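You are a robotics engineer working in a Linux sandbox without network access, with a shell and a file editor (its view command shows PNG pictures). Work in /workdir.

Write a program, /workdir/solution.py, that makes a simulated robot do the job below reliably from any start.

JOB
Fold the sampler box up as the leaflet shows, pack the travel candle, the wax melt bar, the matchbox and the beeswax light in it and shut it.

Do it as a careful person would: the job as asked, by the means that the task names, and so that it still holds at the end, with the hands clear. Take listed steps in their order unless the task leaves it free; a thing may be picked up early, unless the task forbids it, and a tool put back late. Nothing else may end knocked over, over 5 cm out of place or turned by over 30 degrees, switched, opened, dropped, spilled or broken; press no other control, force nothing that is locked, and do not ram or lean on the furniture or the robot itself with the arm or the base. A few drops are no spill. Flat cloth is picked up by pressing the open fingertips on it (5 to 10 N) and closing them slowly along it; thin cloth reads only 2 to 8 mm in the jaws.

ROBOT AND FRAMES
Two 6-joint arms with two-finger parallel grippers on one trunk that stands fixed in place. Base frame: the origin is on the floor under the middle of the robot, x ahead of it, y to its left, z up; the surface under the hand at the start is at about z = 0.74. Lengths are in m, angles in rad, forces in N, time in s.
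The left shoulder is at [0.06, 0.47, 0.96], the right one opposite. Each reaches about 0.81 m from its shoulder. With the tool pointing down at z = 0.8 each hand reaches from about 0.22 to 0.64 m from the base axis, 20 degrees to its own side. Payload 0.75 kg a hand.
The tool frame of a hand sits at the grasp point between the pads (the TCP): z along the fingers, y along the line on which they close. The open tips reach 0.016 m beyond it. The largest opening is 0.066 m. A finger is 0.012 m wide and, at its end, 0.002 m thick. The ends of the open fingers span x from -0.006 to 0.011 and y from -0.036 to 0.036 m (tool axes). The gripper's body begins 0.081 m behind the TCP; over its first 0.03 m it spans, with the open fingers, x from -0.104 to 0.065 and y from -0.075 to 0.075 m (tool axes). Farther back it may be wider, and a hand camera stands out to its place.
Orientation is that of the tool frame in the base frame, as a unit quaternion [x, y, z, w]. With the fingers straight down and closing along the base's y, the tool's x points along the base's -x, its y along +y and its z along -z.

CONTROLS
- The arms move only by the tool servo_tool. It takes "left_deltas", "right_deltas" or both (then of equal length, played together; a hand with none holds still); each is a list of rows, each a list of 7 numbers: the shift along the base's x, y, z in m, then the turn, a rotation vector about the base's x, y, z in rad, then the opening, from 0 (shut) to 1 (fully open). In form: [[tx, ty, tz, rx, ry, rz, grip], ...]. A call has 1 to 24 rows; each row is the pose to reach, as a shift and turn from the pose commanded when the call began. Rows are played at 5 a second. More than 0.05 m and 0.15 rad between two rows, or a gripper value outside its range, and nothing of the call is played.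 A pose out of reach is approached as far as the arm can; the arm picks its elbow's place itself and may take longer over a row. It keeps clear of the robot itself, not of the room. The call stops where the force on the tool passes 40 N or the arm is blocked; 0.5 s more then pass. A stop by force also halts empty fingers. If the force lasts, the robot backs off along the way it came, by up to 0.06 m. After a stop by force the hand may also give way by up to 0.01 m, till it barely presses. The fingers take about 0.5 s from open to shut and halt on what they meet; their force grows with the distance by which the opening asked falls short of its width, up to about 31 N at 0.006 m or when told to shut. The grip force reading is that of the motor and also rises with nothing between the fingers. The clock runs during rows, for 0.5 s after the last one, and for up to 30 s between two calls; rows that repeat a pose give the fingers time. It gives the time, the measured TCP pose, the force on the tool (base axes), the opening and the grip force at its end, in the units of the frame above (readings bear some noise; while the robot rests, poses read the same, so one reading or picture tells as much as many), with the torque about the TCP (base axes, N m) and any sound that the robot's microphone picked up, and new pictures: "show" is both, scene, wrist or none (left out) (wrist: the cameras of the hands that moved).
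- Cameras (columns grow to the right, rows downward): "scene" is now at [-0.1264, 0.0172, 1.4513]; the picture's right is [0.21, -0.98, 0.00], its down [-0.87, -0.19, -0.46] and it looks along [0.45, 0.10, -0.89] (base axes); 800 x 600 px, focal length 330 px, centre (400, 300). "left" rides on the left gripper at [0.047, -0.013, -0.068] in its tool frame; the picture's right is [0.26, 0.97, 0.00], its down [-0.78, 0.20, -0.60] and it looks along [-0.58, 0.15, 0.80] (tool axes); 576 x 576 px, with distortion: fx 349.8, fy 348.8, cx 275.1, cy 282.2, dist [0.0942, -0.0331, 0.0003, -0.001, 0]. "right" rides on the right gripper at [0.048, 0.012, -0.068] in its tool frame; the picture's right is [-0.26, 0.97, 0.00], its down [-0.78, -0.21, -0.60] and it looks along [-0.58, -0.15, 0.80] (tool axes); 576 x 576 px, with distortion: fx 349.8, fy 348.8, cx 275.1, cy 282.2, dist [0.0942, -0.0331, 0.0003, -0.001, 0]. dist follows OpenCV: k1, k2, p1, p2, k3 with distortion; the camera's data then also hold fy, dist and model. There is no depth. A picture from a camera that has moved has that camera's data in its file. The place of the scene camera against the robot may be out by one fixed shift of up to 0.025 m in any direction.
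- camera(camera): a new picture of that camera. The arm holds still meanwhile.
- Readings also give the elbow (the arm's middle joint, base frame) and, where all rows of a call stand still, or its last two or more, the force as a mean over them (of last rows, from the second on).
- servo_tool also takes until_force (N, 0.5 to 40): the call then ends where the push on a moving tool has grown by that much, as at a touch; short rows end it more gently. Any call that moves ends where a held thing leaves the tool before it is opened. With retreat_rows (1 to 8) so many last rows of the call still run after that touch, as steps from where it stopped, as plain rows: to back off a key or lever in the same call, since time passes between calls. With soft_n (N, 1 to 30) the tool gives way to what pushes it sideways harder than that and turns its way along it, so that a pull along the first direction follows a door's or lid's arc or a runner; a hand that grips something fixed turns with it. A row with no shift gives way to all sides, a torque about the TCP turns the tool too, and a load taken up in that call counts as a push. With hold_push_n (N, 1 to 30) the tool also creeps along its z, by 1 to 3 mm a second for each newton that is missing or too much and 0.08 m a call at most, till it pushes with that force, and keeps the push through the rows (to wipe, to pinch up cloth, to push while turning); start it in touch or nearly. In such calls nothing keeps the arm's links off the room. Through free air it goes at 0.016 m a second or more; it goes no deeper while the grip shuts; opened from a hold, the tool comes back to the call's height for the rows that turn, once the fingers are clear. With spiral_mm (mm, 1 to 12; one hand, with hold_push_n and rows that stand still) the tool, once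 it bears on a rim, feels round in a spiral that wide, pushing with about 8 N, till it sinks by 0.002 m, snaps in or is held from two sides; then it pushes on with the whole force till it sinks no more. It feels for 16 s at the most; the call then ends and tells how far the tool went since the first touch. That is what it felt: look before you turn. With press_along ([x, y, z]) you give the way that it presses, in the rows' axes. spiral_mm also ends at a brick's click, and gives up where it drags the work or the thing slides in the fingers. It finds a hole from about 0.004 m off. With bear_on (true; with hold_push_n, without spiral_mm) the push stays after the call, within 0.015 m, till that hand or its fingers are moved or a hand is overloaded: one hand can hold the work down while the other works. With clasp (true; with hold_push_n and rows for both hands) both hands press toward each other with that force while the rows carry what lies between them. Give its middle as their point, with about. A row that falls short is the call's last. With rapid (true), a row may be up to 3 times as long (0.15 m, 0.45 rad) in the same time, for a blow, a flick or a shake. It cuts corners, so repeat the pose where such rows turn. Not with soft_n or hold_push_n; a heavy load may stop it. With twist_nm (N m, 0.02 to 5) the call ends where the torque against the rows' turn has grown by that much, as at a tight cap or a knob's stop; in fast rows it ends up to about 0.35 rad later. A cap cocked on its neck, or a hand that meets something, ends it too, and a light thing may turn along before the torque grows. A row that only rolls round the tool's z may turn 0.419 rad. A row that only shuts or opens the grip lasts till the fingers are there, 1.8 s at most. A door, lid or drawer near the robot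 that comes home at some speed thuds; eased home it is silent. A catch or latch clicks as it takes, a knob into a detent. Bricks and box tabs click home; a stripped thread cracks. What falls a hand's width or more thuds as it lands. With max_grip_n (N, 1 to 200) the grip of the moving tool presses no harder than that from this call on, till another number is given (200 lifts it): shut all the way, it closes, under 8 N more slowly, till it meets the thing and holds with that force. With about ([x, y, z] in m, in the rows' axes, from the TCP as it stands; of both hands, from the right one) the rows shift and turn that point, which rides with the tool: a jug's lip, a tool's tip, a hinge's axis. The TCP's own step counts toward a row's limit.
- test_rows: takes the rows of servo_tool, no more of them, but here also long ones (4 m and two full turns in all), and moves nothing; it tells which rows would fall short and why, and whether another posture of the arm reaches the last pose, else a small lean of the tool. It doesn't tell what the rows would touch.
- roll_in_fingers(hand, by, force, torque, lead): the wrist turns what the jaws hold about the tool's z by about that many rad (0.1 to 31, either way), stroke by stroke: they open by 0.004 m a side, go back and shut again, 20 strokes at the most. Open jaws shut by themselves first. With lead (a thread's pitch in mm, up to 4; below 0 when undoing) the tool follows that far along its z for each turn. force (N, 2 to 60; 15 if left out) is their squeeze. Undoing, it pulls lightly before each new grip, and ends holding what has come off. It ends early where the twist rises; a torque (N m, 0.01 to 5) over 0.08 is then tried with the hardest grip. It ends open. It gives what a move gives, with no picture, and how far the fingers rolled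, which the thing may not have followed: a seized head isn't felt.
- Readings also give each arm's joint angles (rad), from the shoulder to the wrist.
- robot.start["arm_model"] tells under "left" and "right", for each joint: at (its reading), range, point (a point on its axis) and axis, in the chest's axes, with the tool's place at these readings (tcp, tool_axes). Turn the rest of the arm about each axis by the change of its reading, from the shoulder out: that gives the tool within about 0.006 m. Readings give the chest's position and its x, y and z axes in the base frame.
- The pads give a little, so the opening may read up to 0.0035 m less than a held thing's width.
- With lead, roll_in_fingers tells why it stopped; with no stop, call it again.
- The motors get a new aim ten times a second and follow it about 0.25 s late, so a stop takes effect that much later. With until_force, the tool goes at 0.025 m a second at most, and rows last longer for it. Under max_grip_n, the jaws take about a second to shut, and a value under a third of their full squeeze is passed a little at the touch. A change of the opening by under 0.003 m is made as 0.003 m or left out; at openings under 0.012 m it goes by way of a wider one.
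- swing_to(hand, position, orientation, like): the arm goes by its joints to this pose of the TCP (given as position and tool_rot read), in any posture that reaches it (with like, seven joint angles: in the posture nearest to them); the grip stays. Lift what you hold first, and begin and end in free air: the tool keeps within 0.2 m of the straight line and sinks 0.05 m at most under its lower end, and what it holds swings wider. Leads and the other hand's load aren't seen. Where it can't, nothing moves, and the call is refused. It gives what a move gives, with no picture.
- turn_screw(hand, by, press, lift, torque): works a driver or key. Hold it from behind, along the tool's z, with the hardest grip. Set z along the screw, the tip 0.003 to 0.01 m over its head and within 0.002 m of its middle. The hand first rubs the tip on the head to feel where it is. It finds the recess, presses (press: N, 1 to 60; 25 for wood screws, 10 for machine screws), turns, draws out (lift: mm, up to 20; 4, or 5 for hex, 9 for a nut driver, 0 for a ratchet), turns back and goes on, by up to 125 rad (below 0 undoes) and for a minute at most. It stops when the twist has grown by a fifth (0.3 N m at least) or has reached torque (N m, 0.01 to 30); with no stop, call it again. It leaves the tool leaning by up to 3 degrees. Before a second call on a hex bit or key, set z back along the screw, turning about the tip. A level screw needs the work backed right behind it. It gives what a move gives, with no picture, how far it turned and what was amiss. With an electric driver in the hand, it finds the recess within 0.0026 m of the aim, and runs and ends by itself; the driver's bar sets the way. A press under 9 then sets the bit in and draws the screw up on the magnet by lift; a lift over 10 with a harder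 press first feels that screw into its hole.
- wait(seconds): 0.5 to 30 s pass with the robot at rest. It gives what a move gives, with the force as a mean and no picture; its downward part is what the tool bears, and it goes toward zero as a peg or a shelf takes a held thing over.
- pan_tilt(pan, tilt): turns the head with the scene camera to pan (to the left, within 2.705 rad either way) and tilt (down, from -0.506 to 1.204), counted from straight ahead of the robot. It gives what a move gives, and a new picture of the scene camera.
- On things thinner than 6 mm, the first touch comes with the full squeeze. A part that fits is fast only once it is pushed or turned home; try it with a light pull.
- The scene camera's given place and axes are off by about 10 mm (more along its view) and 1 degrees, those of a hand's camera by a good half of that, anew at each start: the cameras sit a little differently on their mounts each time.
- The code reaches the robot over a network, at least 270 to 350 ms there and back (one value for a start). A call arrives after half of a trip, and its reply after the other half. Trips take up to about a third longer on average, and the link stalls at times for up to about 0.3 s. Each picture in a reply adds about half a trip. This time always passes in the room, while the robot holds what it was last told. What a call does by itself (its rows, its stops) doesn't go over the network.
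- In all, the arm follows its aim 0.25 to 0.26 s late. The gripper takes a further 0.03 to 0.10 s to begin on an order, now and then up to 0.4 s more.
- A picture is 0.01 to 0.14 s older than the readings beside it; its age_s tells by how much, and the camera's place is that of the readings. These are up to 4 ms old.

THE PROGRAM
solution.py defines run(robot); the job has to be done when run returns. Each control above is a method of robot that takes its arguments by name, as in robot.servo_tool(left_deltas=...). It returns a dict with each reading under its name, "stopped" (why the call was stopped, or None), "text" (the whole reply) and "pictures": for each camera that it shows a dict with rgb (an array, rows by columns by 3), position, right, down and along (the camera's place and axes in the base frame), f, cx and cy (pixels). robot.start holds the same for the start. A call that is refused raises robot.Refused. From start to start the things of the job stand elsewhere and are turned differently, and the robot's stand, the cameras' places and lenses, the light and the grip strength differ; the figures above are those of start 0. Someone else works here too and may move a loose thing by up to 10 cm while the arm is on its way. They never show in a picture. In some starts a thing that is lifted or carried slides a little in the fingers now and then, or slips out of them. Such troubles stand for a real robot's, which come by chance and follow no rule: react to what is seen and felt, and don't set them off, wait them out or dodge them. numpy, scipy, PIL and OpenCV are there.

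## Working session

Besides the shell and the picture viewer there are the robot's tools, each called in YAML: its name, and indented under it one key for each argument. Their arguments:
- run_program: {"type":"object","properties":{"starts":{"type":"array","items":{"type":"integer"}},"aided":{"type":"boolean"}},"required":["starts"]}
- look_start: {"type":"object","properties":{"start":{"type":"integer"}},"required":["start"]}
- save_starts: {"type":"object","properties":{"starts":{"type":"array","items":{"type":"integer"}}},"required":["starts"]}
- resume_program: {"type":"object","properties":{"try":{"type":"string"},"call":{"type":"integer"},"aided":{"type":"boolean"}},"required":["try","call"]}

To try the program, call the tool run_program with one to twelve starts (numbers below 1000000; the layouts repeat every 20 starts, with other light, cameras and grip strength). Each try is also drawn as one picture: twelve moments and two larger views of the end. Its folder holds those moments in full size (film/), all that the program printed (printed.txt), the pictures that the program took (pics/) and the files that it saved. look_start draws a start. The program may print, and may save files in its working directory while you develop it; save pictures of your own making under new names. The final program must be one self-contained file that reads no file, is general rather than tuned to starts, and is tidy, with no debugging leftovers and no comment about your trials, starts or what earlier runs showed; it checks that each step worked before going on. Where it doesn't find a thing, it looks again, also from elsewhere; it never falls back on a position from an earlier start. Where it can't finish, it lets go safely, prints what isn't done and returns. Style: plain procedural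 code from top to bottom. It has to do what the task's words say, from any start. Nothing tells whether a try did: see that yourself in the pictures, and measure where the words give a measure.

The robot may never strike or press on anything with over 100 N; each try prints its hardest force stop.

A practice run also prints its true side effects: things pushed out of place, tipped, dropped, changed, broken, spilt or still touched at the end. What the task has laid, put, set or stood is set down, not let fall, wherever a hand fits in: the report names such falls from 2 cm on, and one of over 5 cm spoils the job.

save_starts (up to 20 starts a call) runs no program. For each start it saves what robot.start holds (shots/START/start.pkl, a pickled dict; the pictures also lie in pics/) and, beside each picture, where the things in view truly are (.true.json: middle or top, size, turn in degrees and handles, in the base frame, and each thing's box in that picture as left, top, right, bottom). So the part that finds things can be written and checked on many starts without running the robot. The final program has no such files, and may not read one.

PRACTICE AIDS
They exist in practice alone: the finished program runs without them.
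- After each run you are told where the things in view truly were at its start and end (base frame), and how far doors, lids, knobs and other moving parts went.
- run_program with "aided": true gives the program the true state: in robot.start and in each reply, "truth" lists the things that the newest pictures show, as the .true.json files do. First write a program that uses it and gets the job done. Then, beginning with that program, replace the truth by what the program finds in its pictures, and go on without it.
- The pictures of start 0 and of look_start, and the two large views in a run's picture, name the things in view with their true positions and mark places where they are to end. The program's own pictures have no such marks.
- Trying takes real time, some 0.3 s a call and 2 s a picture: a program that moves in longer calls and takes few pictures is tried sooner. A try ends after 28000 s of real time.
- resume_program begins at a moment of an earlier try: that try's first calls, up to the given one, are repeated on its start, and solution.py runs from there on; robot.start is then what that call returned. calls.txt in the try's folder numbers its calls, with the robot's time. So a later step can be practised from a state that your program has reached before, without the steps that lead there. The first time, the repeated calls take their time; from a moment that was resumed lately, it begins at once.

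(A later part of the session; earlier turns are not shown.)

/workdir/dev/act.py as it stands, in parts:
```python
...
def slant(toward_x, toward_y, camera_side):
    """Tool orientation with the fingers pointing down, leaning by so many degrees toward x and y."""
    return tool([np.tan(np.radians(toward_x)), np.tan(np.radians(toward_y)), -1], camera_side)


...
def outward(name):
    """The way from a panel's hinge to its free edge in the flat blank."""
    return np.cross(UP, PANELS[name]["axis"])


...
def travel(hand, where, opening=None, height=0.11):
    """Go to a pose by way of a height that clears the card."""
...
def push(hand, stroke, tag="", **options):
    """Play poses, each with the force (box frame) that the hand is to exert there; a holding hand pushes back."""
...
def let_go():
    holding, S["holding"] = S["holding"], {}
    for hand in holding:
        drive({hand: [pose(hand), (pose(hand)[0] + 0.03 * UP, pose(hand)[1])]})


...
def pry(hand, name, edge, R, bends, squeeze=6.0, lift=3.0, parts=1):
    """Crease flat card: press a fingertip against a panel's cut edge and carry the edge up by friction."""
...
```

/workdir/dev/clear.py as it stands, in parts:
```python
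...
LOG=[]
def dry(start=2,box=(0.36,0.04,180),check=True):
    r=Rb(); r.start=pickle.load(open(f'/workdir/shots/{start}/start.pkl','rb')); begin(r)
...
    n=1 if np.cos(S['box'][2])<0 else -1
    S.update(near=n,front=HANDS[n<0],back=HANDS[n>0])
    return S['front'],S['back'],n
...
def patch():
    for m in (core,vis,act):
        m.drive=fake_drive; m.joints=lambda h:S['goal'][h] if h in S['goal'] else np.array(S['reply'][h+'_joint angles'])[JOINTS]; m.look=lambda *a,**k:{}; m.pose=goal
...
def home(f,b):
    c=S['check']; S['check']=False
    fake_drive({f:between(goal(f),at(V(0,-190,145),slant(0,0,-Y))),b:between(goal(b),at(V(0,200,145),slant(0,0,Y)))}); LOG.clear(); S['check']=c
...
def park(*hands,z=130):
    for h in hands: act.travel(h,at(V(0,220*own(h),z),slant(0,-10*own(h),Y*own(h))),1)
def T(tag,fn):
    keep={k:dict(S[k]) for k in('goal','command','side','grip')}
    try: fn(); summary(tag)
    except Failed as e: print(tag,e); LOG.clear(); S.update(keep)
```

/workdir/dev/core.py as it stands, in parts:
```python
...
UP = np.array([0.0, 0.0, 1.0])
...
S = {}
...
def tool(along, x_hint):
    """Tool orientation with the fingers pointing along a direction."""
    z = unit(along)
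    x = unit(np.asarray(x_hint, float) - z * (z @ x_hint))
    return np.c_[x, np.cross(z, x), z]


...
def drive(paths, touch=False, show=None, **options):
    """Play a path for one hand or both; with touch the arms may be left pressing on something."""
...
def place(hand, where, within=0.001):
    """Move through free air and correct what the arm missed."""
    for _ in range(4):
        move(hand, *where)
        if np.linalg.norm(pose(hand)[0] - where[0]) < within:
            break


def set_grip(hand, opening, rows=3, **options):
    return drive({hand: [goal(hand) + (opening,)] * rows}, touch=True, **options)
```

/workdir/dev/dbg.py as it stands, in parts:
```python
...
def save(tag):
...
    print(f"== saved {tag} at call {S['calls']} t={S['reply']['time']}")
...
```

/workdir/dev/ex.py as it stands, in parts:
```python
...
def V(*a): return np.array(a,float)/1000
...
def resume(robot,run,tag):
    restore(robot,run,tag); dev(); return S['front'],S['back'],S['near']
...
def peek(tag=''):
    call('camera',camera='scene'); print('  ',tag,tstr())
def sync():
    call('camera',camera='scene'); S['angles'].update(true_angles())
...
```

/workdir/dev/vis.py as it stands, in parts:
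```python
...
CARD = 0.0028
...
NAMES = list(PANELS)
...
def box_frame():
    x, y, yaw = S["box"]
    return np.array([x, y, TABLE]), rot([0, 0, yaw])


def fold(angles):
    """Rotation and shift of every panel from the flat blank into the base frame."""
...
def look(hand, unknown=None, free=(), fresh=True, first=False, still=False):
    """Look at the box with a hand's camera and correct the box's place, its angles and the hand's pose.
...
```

```bash
cd /workdir; cat dev/vis.py; cat dev/ex.py; cat dev/dbg.py
```

```text
from core import *

# ---------------------------------------------------------------- cameras

def project(view, points):
    """Pixels of points, for a view with its position p and axes R."""
    local = (np.asarray(points, float) - view["p"]) @ view["R"]
    depth = np.maximum(local[..., 2], 1e-3)
    x, y = local[..., 0] / depth, local[..., 1] / depth
    k1, k2, p1, p2, k3 = view["dist"]
    r2 = np.minimum(x * x + y * y, 1.8)
    gain = 1 + r2 * (k1 + r2 * (k2 + r2 * k3))
    x, y = x * gain + 2 * p1 * x * y + p2 * (r2 + 2 * x * x), y * gain + p1 * (r2 + 2 * y * y) + 2 * p2 * x * y
    return np.stack([x, y], -1) * view["focal"] + view["centre"]


def make_view(picture):
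    rgb = cv2.GaussianBlur(picture["rgb"].astype(np.float32), (0, 0), 0.7)
    soft = cv2.GaussianBlur(rgb, (0, 0), 0.7)
    return dict(rgb=picture["rgb"], light=np.log(rgb.mean(2) + 12), grey=rgb.mean(2),
                warm=(soft[..., 0] - soft[..., 2]) / (soft[..., 0] + soft[..., 2] + 16),
                p=np.array(picture["position"], float), R=camera_axes(picture),
                focal=np.array([picture["f"], picture.get("fy", picture["f"])]), centre=np.array([picture["cx"], picture["cy"]]),
                dist=np.array(picture.get("dist", np.zeros(5)), float))


def sample(image, pixels, outside=0.0):
    return map_coordinates(image, [pixels[..., 1], pixels[..., 0]], order=1, cval=outside)


def normals(view, points, along, outward):
    """Pixels of edge points and the edges' outward normals in the picture."""
    pixels = project(view, points)
    tangent = project(view, points + 5e-4 * along) - pixels
    normal = unit(np.c_[tangent[:, 1], -tangent[:, 0]] + 1e-9)
    away = project(view, points + 5e-4 * outward) - pixels
    return pixels, normal * np.where((normal * away).sum(1) < 0, -1.0, 1.0)[:, None]


def peak(score, offsets, reach):
    """Offset and height of each row's best peak, nearer ones preferred."""
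    rows = np.arange(len(score))
    best = np.clip((score * np.exp(-(offsets / (1.3 * reach)) ** 2)).argmax(1), 2, len(offsets) - 3)
    height = score[rows, best]
    weight = np.stack([np.maximum(score[rows, best + k] - 0.5 * height, 0) for k in range(-2, 3)], 1) + 1e-9
    return offsets[best] + 0.5 * (weight @ np.arange(-2, 3)) / weight.sum(1), height


def finger_outline(width):
    """Points, directions and outward hints along the silhouette of both fingertips, in tool axes."""
    rows = []
    for sign in (1, -1):
        y = width * 500
        for a, b, n in (([7.9, y + 2.1, 16], [13.2, y + 11.95, -9], 14), ([7.9, y, 16], [-2, y, 16], 7),
                        ([-2, y, 16], [-10.3, y + 2.1, -9], 14)):
            a, b = np.array(a) * [1, sign, 1], np.array(b) * [1, sign, 1]
            for point in np.linspace(a, b, n + 2)[1:-1]:
                rows.append(np.r_[point / 1000, unit(b - a), unit(point - [3, sign * (y + 3), 4])])
    rows = np.array(rows)
    return rows[:, :3], rows[:, 3:6], rows[:, 6:]


def fit_mount(view, width):
    """The camera's place on the hand, from the fingertips in its picture (view in tool axes)."""
    points, along, outward = finger_outline(width)

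    def moved(x):
        return dict(view, p=view["p"] + x[3:], R=rot(x[:3]) @ view["R"])

    def contrast(pixels, normal, gap):
        inner, outer = sample(view["light"], pixels - gap * normal), sample(view["light"], pixels + gap * normal)
        return np.clip(outer - inner, -0.2, 0.6) * (inner < np.log(110))

    grid = np.stack(np.meshgrid(*[np.arange(-0.018, 0.0181, 0.0012)] * 3), -1).reshape(-1, 3)
    pixels, normal = normals(view, points, along, outward)
    votes = contrast(project(view, points[None, ::2] - grid[:, None]), normal[::2], 4).sum(1)
    x = np.r_[0, 0, 0, grid[votes.argmax()]]
    for reach in (6, 4, 3, 2):
        pixels, normal = normals(moved(x), points, along, outward)
        offsets = np.arange(-reach - 1, reach + 1.1, 0.5)
        line = pixels[:, None] + normal[:, None] * offsets[:, None]
        offset, height = peak(sample(view["grey"], line + normal[:, None]) - sample(view["grey"], line - normal[:, None]), offsets, reach)
        found, good = pixels + normal * offset[:, None], height > 8
        result = least_squares(lambda x: np.r_[((project(moved(x), points) - found) * normal).sum(1)[good], x[:3] / 0.015],
                               x, loss="soft_l1", f_scale=0.5, x_scale=0.01)
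        x = result.x
    agree = (np.abs(result.fun[:-3]) < 0.7).sum() / len(points)
    return (moved(x)["p"], moved(x)["R"]), agree


def block(near, far):
    """Points along the edges of a block between two rectangles, each given as x from, x to, y from, y to and z in mm."""
    ends = [[(x0, y0, z), (x1, y0, z), (x1, y1, z), (x0, y1, z)] for x0, x1, y0, y1, z in (near, far)]
    return np.linspace(*np.array(ends) / 1000, 10).reshape(-1, 3)


FINGER = [block((-2, 7.9, 0, 2.1, 16), (-26, 22, 5, 28, -50)), block((-24, 24, 4, 25, -44), (-30, 30, 4, 25, -56)),
          block((-30, 30, 4, 25, -56), (-22, 22, 3, 24, -81))]
PALM = [block((-26, 26, -76, 76, -81), (-26, 26, -76, 76, -108)), block((-48, 28, -28, 28, -92), (-48, 28, -28, 28, -200)),
        block((26, 65, -24, 24, -76), (26, 65, -24, 24, -102)), block((-130, -48, -22, 22, -100), (-130, -48, -22, 22, -148))]


def arm_parts(hand, fingers_only=False):
    """Convex pieces that cover an arm, as points in the base frame."""
    q, half = joints(hand), S["reply"][hand + "_width"] / 2
    p, R = true_pose(hand, q)
    parts = [(points + [0, half, 0]) * [1, s, 1] for points in FINGER for s in (1, -1)]
    parts = [p + points @ R.T for points in parts + ([] if fingers_only else PALM)]
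    shoulder, elbow, wrist = forward(hand, q)[2][[1, 2, 4]]
    cube = block((-40, 40, -40, 40, -40), (-40, 40, -40, 40, 40))
    return parts + ([] if fingers_only else [np.vstack([cube + a, cube + b]) for a, b in ((shoulder, elbow), (elbow, wrist))])


def hand_view(hand, fresh=True):
    """A picture of a hand's camera, placed by the calibrated mount and pose."""
    if fresh:
        call("camera", camera=hand)
    view = make_view(S["reply"]["pictures"][hand])
    given_p, given_R = S["given"][hand]
    if hand not in S["mount"]:
        mount, agree = fit_mount(dict(view, p=given_p, R=given_R), S["reply"][hand + "_width"])
        if agree < 0.8:
            raise Failed(f"the {hand} camera does not show the fingertips clearly")
        S["mount"][hand] = mount
    R = view["R"] @ given_R.T
    p, R = view["p"] - R @ given_p + S["shift"][hand], S["twist"][hand] @ R
    view.update(p=p + R @ S["mount"][hand][0], R=R @ S["mount"][hand][1], tcp=p)
    return view


# ---------------------------------------------------------------- the box

# The box frame lies on the table under the middle of the bottom: y points to the lid, z up.
CARD = 0.0028
SIDE_X, WALL_Y, EAR_Y, WALL_TOP, LID_Y, FLAP_Y, WING_X = 0.0864, 0.0815, 0.0782, 0.1308, 0.1306, 0.2835, 0.0821
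SIDE_HEIGHT, WALL_WIDTH = 0.0496, 0.0068


def make_panels():
    """Each panel's parent, hinge point, hinge axis and outline in the flat blank (parents first)."""
    def mirrored(half):
        return half + [(-x, y) for x, y in half[::-1]]

    panels = {
        "bottom": (None, (0, 0), (1, 0), mirrored([(86.4, -81.5), (86.4, 81.5)])),
        "front": ("bottom", (0, -81.5), (-1, 0), mirrored([(88.2, -130.8), (88.2, -85.5), (86.4, -81.5)])),
        "top": ("front", (0, -130.8), (-1, 0), mirrored([(86, -137.6), (88.2, -130.8)])),
        "inner": ("top", (0, -137.6), (-1, 0), mirrored([(30.1, -185.8), (32.1, -188.8), (63.3, -188.8), (65.3, -185.8),
                                                       (81.2, -185.8), (84.2, -137.6)])),
        "back": ("bottom", (0, 81.5), (1, 0), mirrored([(86.7, 81.5), (86.7, 130.6)])),
        "lid": ("back", (0, 130.6), (1, 0), mirrored([(82.1, 130.6), (82.1, 283.5)])),
        "flap": ("lid", (0, 283.5), (1, 0), mirrored([(77.8, 283.5), (65.7, 324.9)])),
    }
    for s in (1, -1):
        for name, parent, point, axis, outline in (
                ("side", "bottom", (86.4, 0), (0, -s), [(86.4, -78.2), (136, -78.2), (136, 78.2), (86.4, 78.2)]),
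                ("front ear", ("side", s), (0, -78.2), (-1, 0), [(90.1, -139.4), (123.9, -139.4), (134.1, -119.4), (134.1, -78.2), (90.1, -78.2)]),
                ("back ear", ("side", s), (0, 78.2), (1, 0), [(90.1, 78.2), (134.1, 78.2), (134.1, 114.6), (124, 134.5), (90.1, 134.5)]),
                ("wing", "lid", (82.1, 0), (0, -s), [(82.1, 136), (90, 138.2), (96, 141.9), (106.8, 152.7), (115.8, 166.9), (123.3, 182.2),
                                                     (123.3, 261.3), (82.1, 277.8)])):
            panels[name, s] = (parent, (s * point[0], point[1]), axis, [(s * x, y) for x, y in outline][::s])
    return {name: dict(parent=parent, point=np.r_[np.array(point) / 1000, CARD / 2], axis=np.r_[axis, 0.0], outline=np.array(outline) / 1000)
            for name, (parent, point, axis, outline) in panels.items()}


PANELS = make_panels()
NAMES = list(PANELS)


def make_edges():
    """Points along all panel edges: panel, the panel whose hinge the edge is (or -1), place, direction."""
    slots = [np.array([(s * 29.3, -78.2), (s * 29.3, -73.6), (s * 66.1, -73.6), (s * 66.1, -78.2)][::s]) / 1000 for s in (1, -1)]
    rows = []
    for index, name in enumerate(NAMES):
        hinges = [k for k, other in enumerate(NAMES) if k and (other == name or PANELS[other]["parent"] == name)]
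        for outline in [PANELS[name]["outline"]] + (slots if name == "bottom" else []):
            for a, b in zip(outline, np.roll(outline, -1, 0)):
                n = max(1, int(np.linalg.norm(b - a) / 0.003))
                for k in range(n):
                    point = a + (b - a) * (k + 0.5) / n
                    on = [h for h in hinges if abs(np.cross(PANELS[NAMES[h]]["axis"], np.r_[point, 0] - PANELS[NAMES[h]]["point"])[2]) < 2e-4]
                    rows.append((index, on[0] if on else -1, *point, CARD / 2, *unit(b - a), 0))
    rows = np.array(rows)
    return rows[:, 0].astype(int), rows[:, 1].astype(int), rows[:, 2:5], rows[:, 5:8]


EDGES = make_edges()


def box_frame():
    x, y, yaw = S["box"]
    return np.array([x, y, TABLE]), rot([0, 0, yaw])


def fold(angles):
    """Rotation and shift of every panel from the flat blank into the base frame."""
    origin, axes = box_frame()
    frames = {None: (axes, origin)}
    for name, panel in PANELS.items():
        R, t = frames[panel["parent"]]
        step = rot(panel["axis"] * np.radians(angles.get(name, 0.0)))
        frames[name] = (R @ step, t + R @ (panel["point"] - step @ panel["point"]))
    return np.array([frames[name][0] for name in NAMES]), np.array([frames[name][1] for name in NAMES])


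def hidden(eye, points, own, frames):
    """Which points lie behind another panel."""
    covered = np.zeros(len(points), bool)
    for index, name in enumerate(NAMES):
        a, b = (eye - frames[1][index]) @ frames[0][index], (points - frames[1][index]) @ frames[0][index]
        face = CARD if a[2] > CARD / 2 else 0.0
        k = (face - a[2]) / (b[:, 2] - a[2] + 1e-12)
        hit = a[:2] + k[:, None] * (b[:, :2] - a[:2])
        outline = cv2.convexHull(PANELS[name]["outline"].astype(np.float32))[:, 0]
        sides = unit(np.roll(outline, -1, 0) - outline)
        depth = (sides[:, 0] * (hit[:, 1:] - outline[:, 1]) - sides[:, 1] * (hit[:, :1] - outline[:, 0])).min(1)
        covered |= (own != index) & (k > 0) & (np.abs(b[:, 2] - face) > 0.001) & (k < 1) & (depth > -0.001)
    return covered


def visible_edges(view, angles):
    """The edges that a view should show: panel, place on the flat blank, pixel, normal, and whether a dark cut face lies beside."""
    panel, hinge, flat, along = EDGES
    frames = fold(angles)
    R, t = frames[0][panel], frames[1][panel]
    outward = np.cross(along, UP)
    sight = np.einsum("nij,ni->nj", R, view["p"] - t) - flat
    face = np.sign(sight[:, 2])
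    bend = np.where(hinge < 0, 0.0, np.array([angles.get(name, 0.0) for name in NAMES])[hinge])
    inset = np.where(face > 0, np.tan(np.radians(np.clip(bend, 0, 110)) / 2), 0) * CARD / 2
    flat = flat + UP * (face * CARD / 2)[:, None] - outward * inset[:, None]
    points = np.einsum("nij,nj->ni", R, flat) + t
    pixels, normal = normals(view, points, np.einsum("nij,nj->ni", R, along), np.einsum("nij,nj->ni", R, outward))
    distance = np.linalg.norm(sight, axis=1)
    cut = (hinge < 0) & ((sight * outward).sum(1) / distance ** 2 * CARD * view["focal"][0] > 0.8)
    size = np.array(view["grey"].shape[::-1])
    keep = ((hinge < 0) | (bend > 25)) & (np.abs(sight[:, 2]) > 0.1 * distance) & np.all((pixels > 4) & (pixels < size - 5), 1)
    keep &= ((points - view["p"]) @ view["R"][:, 2] > 0.02) & ~hidden(view["p"], points, panel, frames)
    return panel[keep], flat[keep], pixels[keep], normal[keep], cut[keep], hinge[keep] >= 0


def edge_score(view, pixels, normal, cut, gap=1.0):
    """How much the picture looks like the end of a card face at these pixels."""
    inner, outer = pixels - gap * normal, pixels + gap * normal
    step = sample(view["light"], inner, 4.5) - sample(view["light"], outer, 4.5)
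    warm = sample(view["warm"], pixels - (gap + 1) * normal)
    score = np.where(cut, step, np.abs(step)) + 3 * np.maximum(warm - sample(view["warm"], outer + normal), 0)
    return score * (warm > view["card"]) * (sample(view["arm"], outer, 1.0) < 0.5)


def mark_arms(view, own=None):
    """Note where the robot covers the picture, and how warm the card's colour is at least."""
    mask = np.zeros(view["grey"].shape, np.uint8)
    for hand in HANDS:
        for points in arm_parts(hand, hand == own):
            depth = (points - view["p"]) @ view["R"][:, 2]
            if (depth > 0.006).sum() > 2:
                outline = cv2.convexHull(np.clip(project(view, points[depth > 0.006]), -9000, 9000).astype(np.int32))
                cv2.fillConvexPoly(mask, outline, 1)
                margin = 4 if hand == own else 3 + 0.008 * view["focal"][0] / max(depth.mean(), 0.08)
                cv2.polylines(mask, [outline], True, 1, int(2 * margin))
    view["arm"] = mask.astype(np.float32)
    warm = view["warm"][(mask == 0) & (view["grey"] > 50)]
    view["card"] = 0.35 * np.percentile(warm, 90) + 0.65 * min(0.03, np.percentile(warm, 10)) if len(warm) else 0.1


def corrected(view, x):
    """A view turned about its tool and shifted."""
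    pivot, R = view.get("tcp", view["p"]), rot(x[:3])
    return dict(view, p=pivot + x[3:6] + R @ (view["p"] - pivot), R=R @ view["R"])


def fit_box(view, known, free, start, slack, reaches, ignore=()):
    """Fit the view's pose and some hinge angles to the card's edges.

    Returns the correction of the view (turn about the tool, shift), the angles and the share of edges found."""
    prior = np.r_[0.01, 0.01, 0.01 + 3 * slack[1], slack[1], slack[1], slack[0], [10.0] * len(free)]

    def unpack(x):
        return corrected(view, x), {**known, **{name: known.get(name, 0.0) + change for name, change in zip(free, x[6:])}}

    x = np.r_[start[:6], np.zeros(len(free))]
    for reach in reaches:
        panel, flat, pixels, normal, cut, crease = visible_edges(*unpack(x))
        if len(panel) < 12:
            return x, dict(known), 0.0, {}
        offsets = np.arange(-reach - 1, reach + 1.1, 0.5)
        score = edge_score(view, pixels[:, None] + normal[:, None] * offsets[:, None], normal[:, None], cut[:, None])
        offset, height = peak(score, offsets, reach)
        found = pixels + normal * offset[:, None]
        weight = np.clip((height - 0.05) / 0.15, 0, 1) * np.where(crease, 0.4, 1.0) * ~np.isin(panel, ignore)

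        def misfit(x):
            moved, angles = unpack(x)
            R, t = fold(angles)
            return ((project(moved, np.einsum("nij,nj->ni", R[panel], flat) + t[panel]) - found) * normal).sum(1)

        for _ in range(4):
            error = misfit(x)
            jac = np.stack([(misfit(x + d) - error) / 0.01 for d in np.diag(prior) * 0.01], 1)
            w = weight / (1 + (error / (0.3 * reach)) ** 2) / (0.6 * reach) ** 2
            x = x - prior * np.linalg.solve(jac.T @ (jac * w[:, None]) + np.eye(len(x)), jac.T @ (w * error) + x / prior)
    clear = (sample(view["arm"], pixels) < 0.5) & ~crease & ~np.isin(panel, ignore)
    hit = clear & (weight > 0) & (np.abs(misfit(x)) < 1.2)
    seen = {name: (int(hit[panel == k].sum()), int(clear[panel == k].sum())) for k, name in enumerate(NAMES)}
    view["fit"] = (pixels, hit, clear)
    return x, unpack(x)[1], hit.sum() / max(clear.sum(), 20), seen


def family(names):
    """Indices of these panels and of all that hang on them."""
    found = []
    for index, name in enumerate(NAMES):
        if name in names or (index and NAMES.index(PANELS[name]["parent"]) in found):
            found.append(index)
    return found


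def scan_angle(view, angles, name, low, high):
    """The angle of one hinge that explains the picture best."""
    members, tried, votes = family([name]), np.arange(low, high + 0.1, 2.0), []
    for angle in tried:
        panel, _, pixels, normal, cut, crease = visible_edges(view, {**angles, name: angle})
        use = np.isin(panel, members) & ~crease & (sample(view["arm"], pixels) < 0.5)
        line = pixels[use, None] + normal[use, None] * np.arange(-2.0, 2.1)[:, None]
        score = edge_score(view, line, normal[use, None], cut[use, None]).max(1, initial=0)
        votes.append((np.clip((score - 0.05) / 0.15, 0, 1) - 0.35).sum())
    return tried[np.argmax(votes)]


def look(hand, unknown=None, free=(), fresh=True, first=False, still=False):
    """Look at the box with a hand's camera and correct the box's place, its angles and the hand's pose.

    Unknown gives the range to search for hinges that may stand anywhere; free names those that are roughly known."""
    view, unknown = hand_view(hand, fresh), unknown or {}
    mark_arms(view, hand)
    slack, reaches = ((0.015, 0.015), (30, 22, 15, 10, 6, 4, 3, 2)) if first else ((0.004, 0.01), (24, 16, 10, 6, 4, 3, 2))
    x, angles, share, seen = fit_box(view, S["angles"], (), np.zeros(6), slack, reaches, family(unknown))
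    for name, (low, high) in unknown.items():
        angles[name] = scan_angle(corrected(view, x), angles, name, low, high)
    free = list(unknown) + list(free)
    if free:
        x, angles, share, seen = fit_box(view, angles, free, x, slack, (8, 5, 3, 2))
    S["debug"](hand, view, x, angles, share, seen, free)
    if share < 0.4:
        return None
    S["angles"] = angles
    twist, move_by = x[:3].copy(), x[3:6].copy()
    if not (first or still):
        centre = S["box"][:2] - view["tcp"][:2] - move_by[:2]
        S["box"] = np.r_[view["tcp"][:2] + rot([0, 0, -twist[2]])[:2, :2] @ centre, S["box"][2] - twist[2]]
        twist[2], move_by[:2] = 0, 0
    S["shift"][hand] = S["shift"][hand] + move_by
    S["twist"][hand] = rot(twist) @ S["twist"][hand]
    return seen
from dbg import *
from act import *
def W(p): o,B=box_frame(); return o+B@np.asarray(p,float)
def V(*a): return np.array(a,float)/1000
def note(tag,*a):
    if tag not in S.get('quiet',()): print(f"#{S['calls']} {tag}",*a,tstr() if tag not in('down','squeezed') else '')
def dev(): S.update(debug=debug,rep=rep,note=note,show='wrist')
def setup(robot):
    begin(robot); dev(); S['angles']={}; S['box']=true_box(); S['miss']={}
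    yaw=S['box'][2]
    S['front']='left' if np.cos(yaw)<0 else 'right'; S['back']='right' if S['front']=='left' else 'left'; S['near']=1 if np.cos(yaw)<0 else -1
    f,b=S['front'],S['back']
    drive({f:[p+(1,) for p in between(goal(f),at(V(0,-190,145),slant(0,0,-Y)))],b:[p+(1,) for p in between(goal(b),at(V(0,200,145),slant(0,0,Y)))]})
    call('pan_tilt',pan=0.0,tilt=1.0)
    look(f,first=True); look(b,first=True)
    return f,b,S['near']
def resume(robot,run,tag):
    restore(robot,run,tag); dev(); return S['front'],S['back'],S['near']
def park(*hands,z=130):
    for h in hands: travel(h,at(V(0,220*own(h),z),slant(0,-10*own(h),Y*own(h))),1)
def own(h): return 1 if h==S['back'] else -1
def peek(tag=''):
    call('camera',camera='scene'); print('  ',tag,tstr())
def sync():
    call('camera',camera='scene'); S['angles'].update(true_angles())
def guarded(fn):
    import traceback
    def run(robot):
        try: fn(robot)
        except Exception as e: print('ERR',repr(e),[f'{t.name}:{t.lineno}' for t in traceback.extract_tb(e.__traceback__)][1:6])
        save('z')
    return run
def cheat_move(h,name,to):
    call('camera',camera='scene'); t=truth()[name]; c=np.array(t['centre']); R=slant(0,0,[-1,0,0]) if 0 else box_frame()[1]@slant(0,-10*own(h),Y*own(h))
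    travel(h,(c+[0,0,0.05],R),1); place(h,(np.r_[c[:2],TABLE+0.021],R),0.002); set_grip(h,0,5); anchor(h,S['side'][h])
    travel(h,(np.r_[to,TABLE+0.022],R),None,0.06); set_grip(h,1,4); shift(h,[0,0,0.06])
import pickle, os, glob, copy
from vis import *
def short(n): return n if isinstance(n,str) else n[0].replace('front ','f').replace('back ','b')+('+' if n[1]>0 else '-')
TRUE={'front':'front wall','top':'wall top','inner':'inner wall','back':'back wall','lid':'lid','flap':'lid flap'}
for s,w in ((1,'right'),(-1,'left')):
    TRUE.update({('side',s):w+' side',('front ear',s):w+' front ear',('back ear',s):w+' back ear',('wing',s):w+' lid wing'})
def fm(v,n=1): return '('+' '.join(f'{a:.{n}f}' for a in v)+')'
def truth():
    return {x['name'].replace('sampler box ',''):x for x in S['reply'].get('truth',[])}
def true_angles():
    t=truth(); return {k:t[v]['now'] for k,v in TRUE.items() if v in t}
def true_box():
    t=truth().get('sampler box')
    return t and np.r_[t['centre'][:2],np.radians(t['yaw'])]
def tstr():
    t=truth()
    if not t: return ''
    b=t.get('sampler box',dict(centre=[0,0,0.741],yaw=0,tilt=0))
    return 'TRUE '+' '.join(f'{short(k)}={v:.0f}' for k,v in true_angles().items() if abs(v)>1.5 and (k not in S.get('shown',{}) or abs(S['shown'][k]-v)>1.5))+(S.setdefault('shown',{}).update(true_angles()) or '')+f" box={fm(np.array(b['centre'])*1000-[0,0,741],0)} {b['yaw']:.0f}"+(f" tilt={b['tilt']}" if b['tilt'] else '')
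def debug(hand,view,x,angles,share,seen,free):
    print(f"#{S['calls']} look {hand[0]} {share:.2f} rot={fm(np.degrees(x[:3]))} d={fm(x[3:6]*1000)}",
          ' '.join(f'{short(k)}={angles[k]:.0f}{list(seen.get(k,()))}' for k in free),tstr())
    im=(255*(view['rgb'][:,:,::-1]/255.)**0.8).astype(np.uint8).copy()
    cv2.drawContours(im,cv2.findContours(view['arm'].astype(np.uint8),cv2.RETR_LIST,cv2.CHAIN_APPROX_NONE)[0],-1,(255,0,255),1)
    if 'fit' in view:
        for u,h,c in zip(*view['fit']): cv2.circle(im,tuple(u.round().astype(int)),1,(0,200,0) if h else (0,0,255) if c else (255,128,0),-1)
    cv2.imwrite(f"fit{S['calls']:03d}{hand[0]}.jpg",im)
    keep={k:v for k,v in view.items() if k in('rgb','p','R','focal','centre','dist','tcp')}; keep['arm']=view['arm'].astype(np.uint8); keep['card']=view['card']
    os.makedirs('views',exist_ok=True)
    pickle.dump((keep,dict(S['angles']),S['box'].copy(),free,true_angles(),true_box()),open(f"views/{S['calls']:03d}{hand[0]}.pkl",'wb'))
def inbox(p):
    o,B=box_frame(); return fm((p-o)@B*1000)
def rep(h,tag=''):
    if tag in S.get("quiet",()) or (h in S['holding'] and not S.get('loud')): return
    r=S['reply']; p,R=pose(h); g=goal(h)
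    tip=p+R@S.get('off',{}).get(h,[0.003,0,0.016])
    print(f"#{S['calls']} {tag} {h[0]} tip={inbox(tip)} miss={fm(S['miss'].get(h,np.zeros(3))@box_frame()[1]*1000)} F={fm(np.array(r[h+'_contact_force'])@box_frame()[1],0)} w={r[h+'_width']*1000:.1f}",
          [l for l in r['text'].split('\n') if not l.startswith(('left_','right_','chest','head','time')) and 'joints allow' not in l and not l.startswith('stop')] or '', tstr() if h not in S['holding'] and S.get('show') else '')
def save(tag):
    pickle.dump({k:v for k,v in S.items() if k not in('robot','reply','debug','rep','note')},open(f"state_{tag}.pkl",'wb'))
    print(f"== saved {tag} at call {S['calls']} t={S['reply']['time']}")
def restore(robot,run,tag):
    S.update(pickle.load(open(glob.glob(f'/workdir/runs/{run}*')[0]+f'/state_{tag}.pkl','rb')))
    S.update(robot=robot,reply=robot.start,debug=debug); S.setdefault('holding',{})
```

```bash
cd /workdir; cat solution.py; cat dev/clear.py; cat dev/t15.py; cat dev/mont.py; cat dev/last.sh; ls pics | head -50
```

```text
import sys; sys.path.insert(0,'/workdir/dev')
from ex import *
@guarded
def run(robot):
    f,b,n=resume(robot,'041','a'); S['quiet']=('in','down'); sync()
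    for k in range(4):
        look(f,free=['top','inner']); sync()
        rim=spot('inner',V(0,-185.8,0),{})
        if S['angles']['top']+S['angles']['inner']>60: break
        lever(f,'inner',V(0,-185.8,0),X*n,0,35,8,14,parts=3,level=0,reach=min(0.062,-0.114-rim[1])); park(f); sync(); peek('inner'); 
    save('a')
"""dev only: clearances and dry runs"""
from act import *
import core,vis,act,pickle
from scipy.spatial import cKDTree
def _hull(A,B,n=14):
    A,B=np.array(A,float),np.array(B,float); out=[]
    for k in np.linspace(0,1,n):
        Q=A+(B-A)*k
        for a,b in zip(Q,np.roll(Q,-1,0)): out+=list(np.linspace(a,b,max(2,int(np.linalg.norm(b-a)/6)+1)))
    return np.array(out)
def _box(x0,x1,y0,y1,z0,z1):
    g=[np.linspace(a,b,int(abs(b-a)/7)+2) for a,b in((x0,x1),(y0,y1),(z0,z1))]
    P=np.stack(np.meshgrid(*g,indexing='ij'),-1); m=np.ones(P.shape[:3],bool); m[1:-1,1:-1,1:-1]=False; return P[m]
_rect=lambda x0,x1,y0,y1,z:[(x0,y0,z),(x1,y0,z),(x1,y1,z),(x0,y1,z)]
FINGER=np.vstack([_hull(_rect(-2,7.9,0,2.1,16),_rect(-29,28,4,24,-56),19),_hull(_rect(-29,28,4,24,-56),_rect(-22,22,3,23,-81),5)])
BODY={'rail':_box(-26,26,-76,76,-108,-81),'plate':_box(-44,-26,-30,30,-110,-92),'motor':_box(-48,14,-20,20,-146,-108),
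 'cam':np.vstack([_box(40,65,-24,24,-102,-76),_box(26,45,-18,18,-100,-90)]),
 'd405':np.vstack([_hull([(-72,-22,-122),(-72,22,-122),(-88,22,-148),(-88,-22,-148)],[(-112,-22,-100),(-112,22,-100),(-130,22,-128),(-130,-22,-128)],8),_box(-75,-48,-20,20,-146,-122)]),
 'wrist':_box(-28,28,-28,28,-200,-146)}
def cloud(hand,q,grip):
    p,R=true_pose(hand,q); pts=forward(hand,q)[2]; w=grip*OPENING*500
    parts={'finger':np.vstack([(FINGER+[0,w,0])*[1,s,1] for s in(1,-1)]),**BODY}
    out={k:p+v/1000@R.T for k,v in parts.items()}
    a=unit(pts[2]-pts[4]); u=unit(np.cross(a,UP)); v=np.cross(a,u)
    out['forearm']=np.array([pts[4]+a*t+0.033*(u*np.cos(k)+v*np.sin(k)) for t in np.arange(0,0.2,0.015) for k in np.arange(0,6.28,0.5)])
    return out
def panel_dist(P,angles):
    R,t=fold(angles); best=(9,None)
    for i,n in enumerate(NAMES):
        L=(P-t[i])@R[i]; o=cv2.convexHull(PANELS[n]['outline'].astype(np.float32))[:,0]; sd=unit(np.roll(o,-1,0)-o)
        d=-(sd[:,0]*(L[:,1:2]-o[:,1])-sd[:,1]*(L[:,:1]-o[:,0])).min(1); z=np.abs(L[:,2]-CARD/2)-CARD/2
        dist=np.where((d>0)|(z>0),np.hypot(np.maximum(d,0),np.maximum(z,0)),np.maximum(d,z)).min()
        if dist<best[0]: best=(dist,n)
    return best
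def clearance(qs,grips,angles):
    C={h:cloud(h,qs[h],grips[h]) for h in HANDS}; out={}
    lab={h:np.array([k for k,v in C[h].items() for _ in v]) for h in HANDS}; A,B=[np.vstack(list(C[h].values())) for h in HANDS]
    d,i=cKDTree(B).query(A,distance_upper_bound=0.06); k=d.argmin()
    out['hands']=(min(d[k],0.06),f"{lab['left'][k]}/{lab['right'][min(i[k],len(B)-1)]}")
    for h in HANDS:
        body=np.vstack([v for k,v in C[h].items() if k!='finger']); l=lab[h][len(C[h]['finger']):]; k=body[:,2].argmin()
        out['table '+h[0]]=(body[k,2]-TABLE,l[k]); low=body[body[:,2]<TABLE+0.26]
        if len(low): out['card '+h[0]]=panel_dist(low[::2],angles)
    return out
class Rb: pass
LOG=[]
def dry(start=2,box=(0.36,0.04,180),check=True):
    r=Rb(); r.start=pickle.load(open(f'/workdir/shots/{start}/start.pkl','rb')); begin(r)
    S.update(angles={},box=np.r_[box[:2],np.radians(box[2])],rep=lambda *a:None,note=lambda *a:None,miss={},check=check); LOG.clear()
    n=1 if np.cos(S['box'][2])<0 else -1
    S.update(near=n,front=HANDS[n<0],back=HANDS[n>0])
    return S['front'],S['back'],n
def fake_drive(paths,touch=False,show=None,**o):
    rows=schedule(paths)
    for k,row in enumerate(rows):
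        for h,st in row.items():
            S['command'][h],S['goal'][h],S['side'][h],S['grip'][h]=st
            q=S['goal'][h]; pts=forward(h,q)[2]; p,R=forward(h,q)[:2]
            LOG.append({'pitch '+h[0]:(abs(q[4]),''),'reach '+h[0]:(0.608-np.linalg.norm(pts[4]-pts[1]),''),'railx '+h[0]:(min((p+R@[0,y,-0.095])[0] for y in(-0.076,0.076)),'')})
        if S['check'] and (k%2==0 or k==len(rows)-1): LOG.append(clearance(S['goal'],S['grip'],S['angles']))
    return True
def patch():
    for m in (core,vis,act):
        m.drive=fake_drive; m.joints=lambda h:S['goal'][h] if h in S['goal'] else np.array(S['reply'][h+'_joint angles'])[JOINTS]; m.look=lambda *a,**k:{}; m.pose=goal
def summary(tag=''):
    worst={}
    for e in LOG:
        for k,v in e.items():
            if k not in worst or v[0]<worst[k][0]: worst[k]=v
    LOG.clear(); lim={'railx':0.21,'hands':0.03,'table':0.035,'card ':0.02,'pitch':0.45,'reach':0.03}
    print(tag,'|',' '.join(f"{k}={v[0]*(57.3 if k[0]=='p' else 1000):.0f}{'('+str(v[1])+')' if v[1] else ''}" for k,v in sorted(worst.items()) if v[0]<lim[k[:5]]))
def V(*a): return np.array(a,float)/1000
def home(f,b):
    c=S['check']; S['check']=False
    fake_drive({f:between(goal(f),at(V(0,-190,145),slant(0,0,-Y))),b:between(goal(b),at(V(0,200,145),slant(0,0,Y)))}); LOG.clear(); S['check']=c
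def record(hand,fn):
    """Joint states that a function takes a hand through."""
    out=[]; old=act.drive
    def d(paths,**o):
        for row in schedule(paths):
            for h,st in row.items():
                S['command'][h],S['goal'][h],S['side'][h],S['grip'][h]=st
                if h==hand: out.append((st[1],st[3]))
        return True
    for m in (core,vis,act): m.drive=d
    try: fn()
    finally:
        for m in (core,vis,act): m.drive=old
    return out
def margins(hand,states):
    r=min(0.608-np.linalg.norm(forward(hand,q)[2][4]-forward(hand,q)[2][1]) for q,g in states)
    low=[cloud(hand,q,g) for q,g in states[::2]]
    return f"reach={r*1000:.0f} pitch={min(abs(q[4]) for q,g in states)*57.3:.0f} railx={min(c['rail'][:,0].min() for c in low)*1000:.0f} wristx={min(forward(hand,q)[2][4][0] for q,g in states)*1000:.0f} table={min(np.vstack([v for k,v in c.items() if k!='finger'])[:,2].min() for c in low)*1000-740:.0f}"
def tree_of(hand,states): return cKDTree(np.vstack([np.vstack(list(cloud(hand,q,g).values()))[::2] for q,g in states[::2]+states[-1:]]))
def best_holder(hand,tree,xs,ys,heads,tilts,angles_list=(),top=3,cost=lambda *a:0,opening=1,z=2.8):
    out=[]; q0=S['goal'][hand]
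    for x in xs:
        for y in ys:
            for hd in heads:
                for t in tilts:
                    where=at(V(x,y,z),lean(hd,t),opening); q,short=solve(hand,q0,*where); q,short=solve(hand,q,*where)
                    if short>0.001: continue
                    pts=forward(hand,q)[2]; reach=0.608-np.linalg.norm(pts[4]-pts[1])
                    if reach<0.018 or abs(q[4])<0.3: continue
                    P=np.vstack(list(cloud(hand,q,opening).values()))[::2]; d=min(0.04,tree.query(P,distance_upper_bound=0.04)[0].min())
                    out.append([d*1000-cost(x,y,hd,t),d*1000,reach*1000,abs(q[4])*57.3,x,y,hd,t,P])
    out.sort(key=lambda r:-r[0]); k=0
    for r in out[:40]:
        P=r[-1]; P=P[P[:,2]>TABLE+0.012]; c=min([panel_dist(P,a)[0] for a in angles_list]+[0.04])
        if c<0.006: continue
        print('    holder',r[4:8],f'clear={r[1]:.0f} reach={r[2]:.0f} pitch={r[3]:.0f} card={c*1000:.0f}'); k+=1
        if k==top: break
def own(h): return 1 if h==S['back'] else -1
def park(*hands,z=130):
    for h in hands: act.travel(h,at(V(0,220*own(h),z),slant(0,-10*own(h),Y*own(h))),1)
def T(tag,fn):
    keep={k:dict(S[k]) for k in('goal','command','side','grip')}
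    try: fn(); summary(tag)
    except Failed as e: print(tag,e); LOG.clear(); S.update(keep)
import sys; sys.path.insert(0,'/workdir/dev')
import clear; from clear import *
clear.patch(); from act import *; import act
act.press_on=lambda *a,**k:None
for hp,hl in (((0,20),(-90,20)),((0,40),(-90,20)),((0,35),(-90,28)),((10,30),(-70,25)),((10,30),(-110,25))):
    f,b,n=dry(2,(0.397,0.012,178)); home(f,b)
    S['angles']={('side',n):74,('side',-n):74,**{(e+' ear',s):75 for e in('front','back') for s in(1,-1)}}
    T('hold',lambda:hold(b,V(*hp,2.8),lean(*hl)))
    T('pry',lambda:pry(f,'inner',V(0,-185.8,0),slant(0,8,X*n),{'front':70}))
    T('roll',lambda:act.drive({f:[roll_stroke(a,0)[0] for a in range(40,91,10)]}))
    S['angles'].update(front=90,top=90,inner=90)
    T('roll',lambda:act.drive({f:[roll_stroke(90,a)[0] for a in range(0,181,10)]}))
import sys,glob,cv2,numpy as np
# usage: mont.py rundir(or 'last') cols scale names...
d=sys.argv[1]
if d=='last': d=sorted(glob.glob('/workdir/runs/*'))[-1]
elif not d.startswith('/'): d=glob.glob('/workdir/runs/'+d+'*')[0]
cols=int(sys.argv[2]); sc=float(sys.argv[3]); names=sys.argv[4:]
fs=[]
for n in names:
    if n.startswith('last'):
        fs+=sorted(glob.glob(d+'/pics/*.png'))[-int(n[4:]):]
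    else: fs+=sorted(glob.glob(d+'/pics/'+n+'*.png')) or sorted(glob.glob(d+'/'+n+'*.png')) or sorted(glob.glob(d+'/'+n+'*.jpg'))
ims=[]
for f in fs:
    im=cv2.imread(f)
    if im.shape[:2]==(600,800): im=im[100:484,208:592]
    im=cv2.resize(im,(576,576),interpolation=cv2.INTER_CUBIC)
    im=(255*(im/255.)**0.75).astype(np.uint8)
    im=cv2.resize(im,None,fx=sc,fy=sc,interpolation=cv2.INTER_AREA if sc<1 else cv2.INTER_CUBIC)
    cv2.putText(im,f.split('/')[-1][:-4],(4,16),0,0.55,(0,255,255),2); ims.append(im)
while len(ims)%cols: ims.append(ims[0]*0)
cv2.imwrite('/workdir/pics/m.png',np.vstack([np.hstack(ims[r:r+cols]) for r in range(0,len(ims),cols)]))
cat $(ls -d /workdir/runs/* | tail -1)/printed.txt | cut -c1-${1:-200}
m.png
m0.png
m1.png
```

View /workdir/start0/pics/000_scene.png

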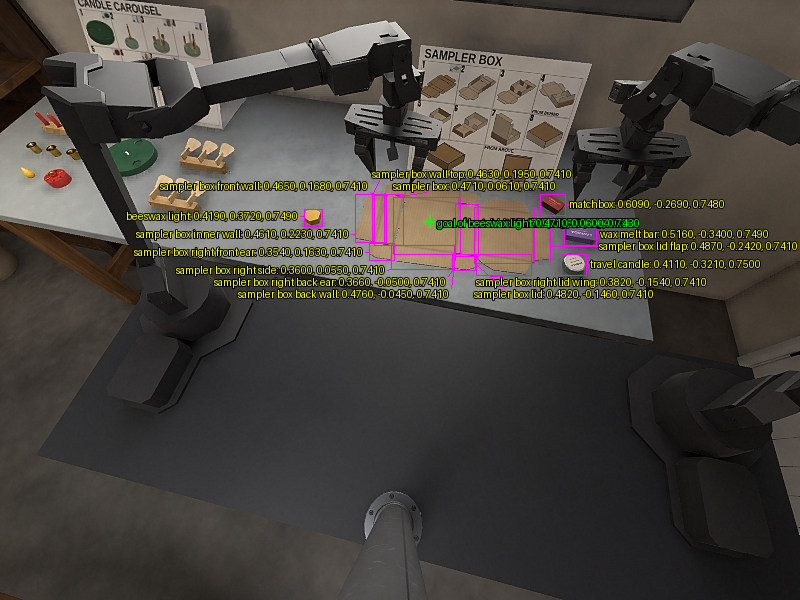

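```bash
cd /workdir; cat >> dev/act.py <<'EOF'


def fork(name, point, angles, camera_side, back=0.0):
    """Tool pose with a point of a panel between the pads and the fingers pointing at its hinge."""
    R, t = [part[NAMES.index(name)] for part in fold({**S["angles"], **angles})]
    out = outward(name)
    return R @ (point + back * out + CARD / 2 * UP) + t, tool(-R @ out, box_frame()[1] @ camera_side)


def curl(hand, end=140.0, force=4.0):
    """Grip the raised inner wall and turn it over while the front wall goes back down on the table."""
    start, point, side = S["angles"]["front"], np.array([0, -0.172, 0]), S["near"] * X

    def grip(front, slope, back=0.0):
        return fork("inner", point, {"front": front, "top": (slope - front) / 2, "inner": (slope - front) / 2}, side, back)

    travel(hand, grip(start, start, 0.045), 0.5)
    place(hand, grip(start, start, 0.038), 0.002)
    drive({hand: [grip(start, start, back) for back in (0.02, 0.01, 0)]})
    set_grip(hand, 0, 5, max_grip_n=15)
    S["rep"](hand, "gripped")
    for part in np.array_split(np.linspace(0, 1, 21)[1:], 4):
        push(hand, [(grip(start * max(0, 1 - 3 * k), start + k * (end - start)), -force * min(1, 3 * k) * UP) for k in part], "curl")
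    push(hand, [(grip(15 * k, end + k * (92 - end)), 0 * UP) for k in np.linspace(0, 1, 8)], "back")
    drive({hand: [grip(15, 92) + (0.5,)] * 3 + [grip(15, 92, back) for back in (0.02, 0.04, 0.06)]}, max_grip_n=200)
EOF
cat > dev/t16.py <<'EOF'
import sys; sys.path.insert(0,'/workdir/dev')
import clear; from clear import *
clear.patch(); from act import *; import act
act.press_on=lambda *a,**k:None
for box in ((0.384,0.0,179),(0.37,0.03,180),(0.40,0.04,180),(0.38,0.07,180)):
  for end in (135,145):
    f,b,n=dry(2,box); home(f,b); park(b); LOG.clear()
    S['angles']={('side',n):74,('side',-n):74,**{(e+' ear',s):75 for e in('front','back') for s in(1,-1)},'front':45}
    T(f'curl {box} {end}',lambda:curl(f,end))
EOF
python3 dev/t16.py; for r in 038 039; do cat runs/${r}*/printed.txt | cut -c1-220; done
```

```text
curl (0.384, 0.0, 179) 135 the left hand cannot reach [0.382 0.11  0.769]
curl (0.384, 0.0, 179) 145 the left hand cannot reach [0.39  0.097 0.813]
curl (0.37, 0.03, 180) 135 | table l=30(rail)
curl (0.37, 0.03, 180) 145 the left hand cannot reach [0.367 0.135 0.767]
curl (0.4, 0.04, 180) 135 | table l=29(rail)
curl (0.4, 0.04, 180) 145 the left hand cannot reach [0.401 0.139 0.788]
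curl (0.38, 0.07, 180) 135 | table l=30(rail)
curl (0.38, 0.07, 180) 145 | card l=3(bottom) table l=6(rail)
#323 pried l tip=(4.6 -52.0 106.0) miss=(-1.8 -0.2 0.2) F=(5 -7 0) w=66.0  TRUE front=79 top=16 inner=6 side+=72 fear+=86 bear+=75 side-=72 fear-=86 bear-=73 box=(383 -5 0) 179
   pried TRUE front=39 top=8 side+=72 fear+=75 bear+=75 side-=72 fear-=75 bear-=73 box=(383 -5 0) 179
#328 look l 0.58 rot=(0.2 -0.7 -0.4) d=(-0.7 -15.8 0.3) front=39[0, 8] TRUE front=39 top=8 side+=72 fear+=75 bear+=75 side-=72 fear-=75 bear-=73 box=(383 -5 0) 179
== saved c at call 329 t=587.7
#331 roll (55, 40) l tip=(1.3 -127.1 71.6) miss=(-0.4 1.6 -0.8) F=(5 -5 2) w=45.9  TRUE front=59 top=12 inner=3 side+=72 fear+=77 bear+=75 side-=72 fear-=77 bear-=73 box=(383 -5 0) 179
#332 roll (63, 60) l tip=(2.9 -105.2 68.8) miss=(0.8 0.6 -1.2) F=(5 -5 1) w=45.6  TRUE front=71 top=13 inner=4 side+=71 fear+=82 bear+=75 side-=72 fear-=82 bear-=73 box=(383 -5 0) 179
#333 roll (70, 80) l tip=(-0.5 -88.2 59.4) miss=(-2.2 0.8 -0.0) F=(4 -5 3) w=45.6  TRUE front=86 top=12 inner=3 side+=71 fear+=88 bear+=75 side-=72 fear-=88 bear-=73 box=(383 -5 0) 179
#334 roll (76, 100) l tip=(-3.4 -75.7 46.9) miss=(-4.4 0.2 0.8) F=(6 -10 6) w=39.1  TRUE front=97 top=12 inner=2 side+=71 fear+=114 bear+=75 side-=71 fear-=114 bear-=73 box=(383 -5 0) 179
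#335 roll (84, 120) l tip=(-3.9 -65.2 44.0) miss=(-3.8 5.3 13.9) F=(10 -12 19) w=39.8  TRUE front=107 top=17 side+=67 fear+=153 bear+=75 side-=67 fear-=152 bear-=73 box=(383 -5 0) 179
#336 roll (90, 140) l tip=(-4.3 -58.1 43.2) miss=(-3.1 13.1 24.8) F=(13 -9 22) w=34.7  TRUE front=112 top=16 side+=60 fear+=154 bear+=75 side-=60 fear-=154 box=(383 -5 0) 179
== saved d at call 336 t=606.8
== saved z at call 336 t=606.8
#323 pried l tip=(9.2 -128.5 58.3) miss=(-2.0 -0.5 1.7) F=(2 -2 -5) w=66.0  TRUE front=29 top=9 inner=2 side+=75 fear+=75 bear+=75 side-=75 fear-=75 bear-=73 box=(383 -4 0) 179
#324 pried l tip=(9.7 -110.1 70.4) miss=(-1.9 -1.7 -0.6) F=(4 -6 0) w=66.0  TRUE front=39 top=12 inner=4 side+=75 fear+=75 bear+=75 side-=75 fear-=75 bear-=73 box=(383 -4 0) 179
#325 pried l tip=(7.1 -93.0 69.9) miss=(-1.7 -3.9 -0.8) F=(4 -7 1) w=66.0  TRUE front=49 top=13 inner=4 side+=75 fear+=75 bear+=75 side-=75 fear-=75 bear-=73 box=(383 -4 0) 179
#326 pried l tip=(2.5 -70.9 58.6) miss=(-4.5 -4.0 -1.5) F=(5 -9 2) w=66.0  TRUE front=66 top=9 side+=72 fear+=81 bear+=75 side-=72 fear-=81 bear-=73 box=(383 -4 0) 179
   pried TRUE front=31 top=8 side+=72 fear+=75 bear+=75 side-=72 fear-=75 bear-=73 box=(383 -4 0) 179
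== saved c at call 330 t=593.5
#332 roll (35, 85) l tip=(-0.7 -128.5 53.1) miss=(-2.6 -1.7 -2.3) F=(4 -4 3) w=45.6  TRUE front=65 top=15 inner=6 side+=71 fear+=80 bear+=75 side-=71 fear-=80 bear-=73 box=(383 -5 0) 179
#333 roll (50, 100) l tip=(-1.5 -102.5 52.5) miss=(-3.2 -0.7 -0.1) F=(5 -6 4) w=40.5  TRUE front=86 top=12 inner=3 side+=71 fear+=88 bear+=75 side-=71 fear-=88 bear-=73 box=(383 -5 0) 179
#334 roll (70, 110) l tip=(-2.9 -82.3 46.6) miss=(-3.7 -2.2 3.8) F=(7 -10 8) w=37.1  TRUE front=105 top=15 inner=2 side+=70 fear+=148 bear+=75 side-=68 fear-=145 bear-=73 box=(383 -5 0) 179
#335 roll (85, 125) l tip=(-5.4 -70.0 39.3) miss=(-5.1 0.7 12.5) F=(10 -15 18) w=37.1  TRUE front=110 top=67 inner=2 side+=63 fear+=157 bear+=75 side-=63 fear-=157 bear-=73 box=(384 -6 0) 178
#336 roll (90, 140) l tip=(-5.4 -62.8 35.5) miss=(-4.1 8.6 17.2) F=(7 -6 15) w=34.3  TRUE front=118 top=71 inner=2 side+=53 fear+=159 bear+=75 side-=53 fear-=158 bear-=73 box=(384 -6 0) 178
== saved d at call 336 t=609.2
== saved z at call 336 t=609.2
```

```bash
cd /workdir; python3 - <<'EOF'
import re
s=open('dev/act.py').read()
s=s.replace('''def curl(hand, end=140.0, force=4.0):''','''def carry(hand, where, target):
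    """Slide the box to a place on the table by a panel that the hand grips at the pose where()."""
    start, path = S["box"].copy(), []
    change = np.r_[target[:2] - start[:2], (target[2] - start[2] + np.pi) % (2 * np.pi) - np.pi]
    for k in np.linspace(0, 1, 3 + int(np.abs(change * [1, 1, 0.2]).max() / 0.012))[1:]:
        S["box"] = start + k * change
        path.append(where())
    drive({hand: path}, touch=True)


def curl(hand, target, end=138.0, force=4.0):''')
s=s.replace('''    S["rep"](hand, "gripped")
''','''    S["rep"](hand, "gripped")
    carry(hand, lambda: grip(start, start), target)
''')
open('dev/act.py','w').write(s)
EOF
cat > solution.py <<'EOF'
import sys; sys.path.insert(0,'/workdir/dev')
from ex import *
@guarded
def run(robot):
    f,b,n=resume(robot,'035','b'); S['quiet']=('in','down'); sync()
    look(f,still=True)
    pry(f,'inner',V(0,-185.8,0),slant(0,8,X*n),{'front':95},parts=2); peek('pried')
    let_go(); park(b); park(f); sync(); look(f,free=['front']); save('a')
    curl(f,np.array([0.385,0.06,np.pi])); park(f); sync(); peek('curled'); look(f,free=['front'])
EOF
grep -n "" runs/038_start2/calls.txt | sed -n 292,300p | cut -c1-150
```

```text
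292:292 516.8 s servo_tool
293:293 518.4 s servo_tool
294:294 518.8 s camera
295:295 523.2 s servo_tool
296:296 524.4 s servo_tool
297:297 525.7 s servo_tool
298:298 527.0 s servo_tool
299:299 528.3 s servo_tool
300:300 530.4 s servo_tool
```

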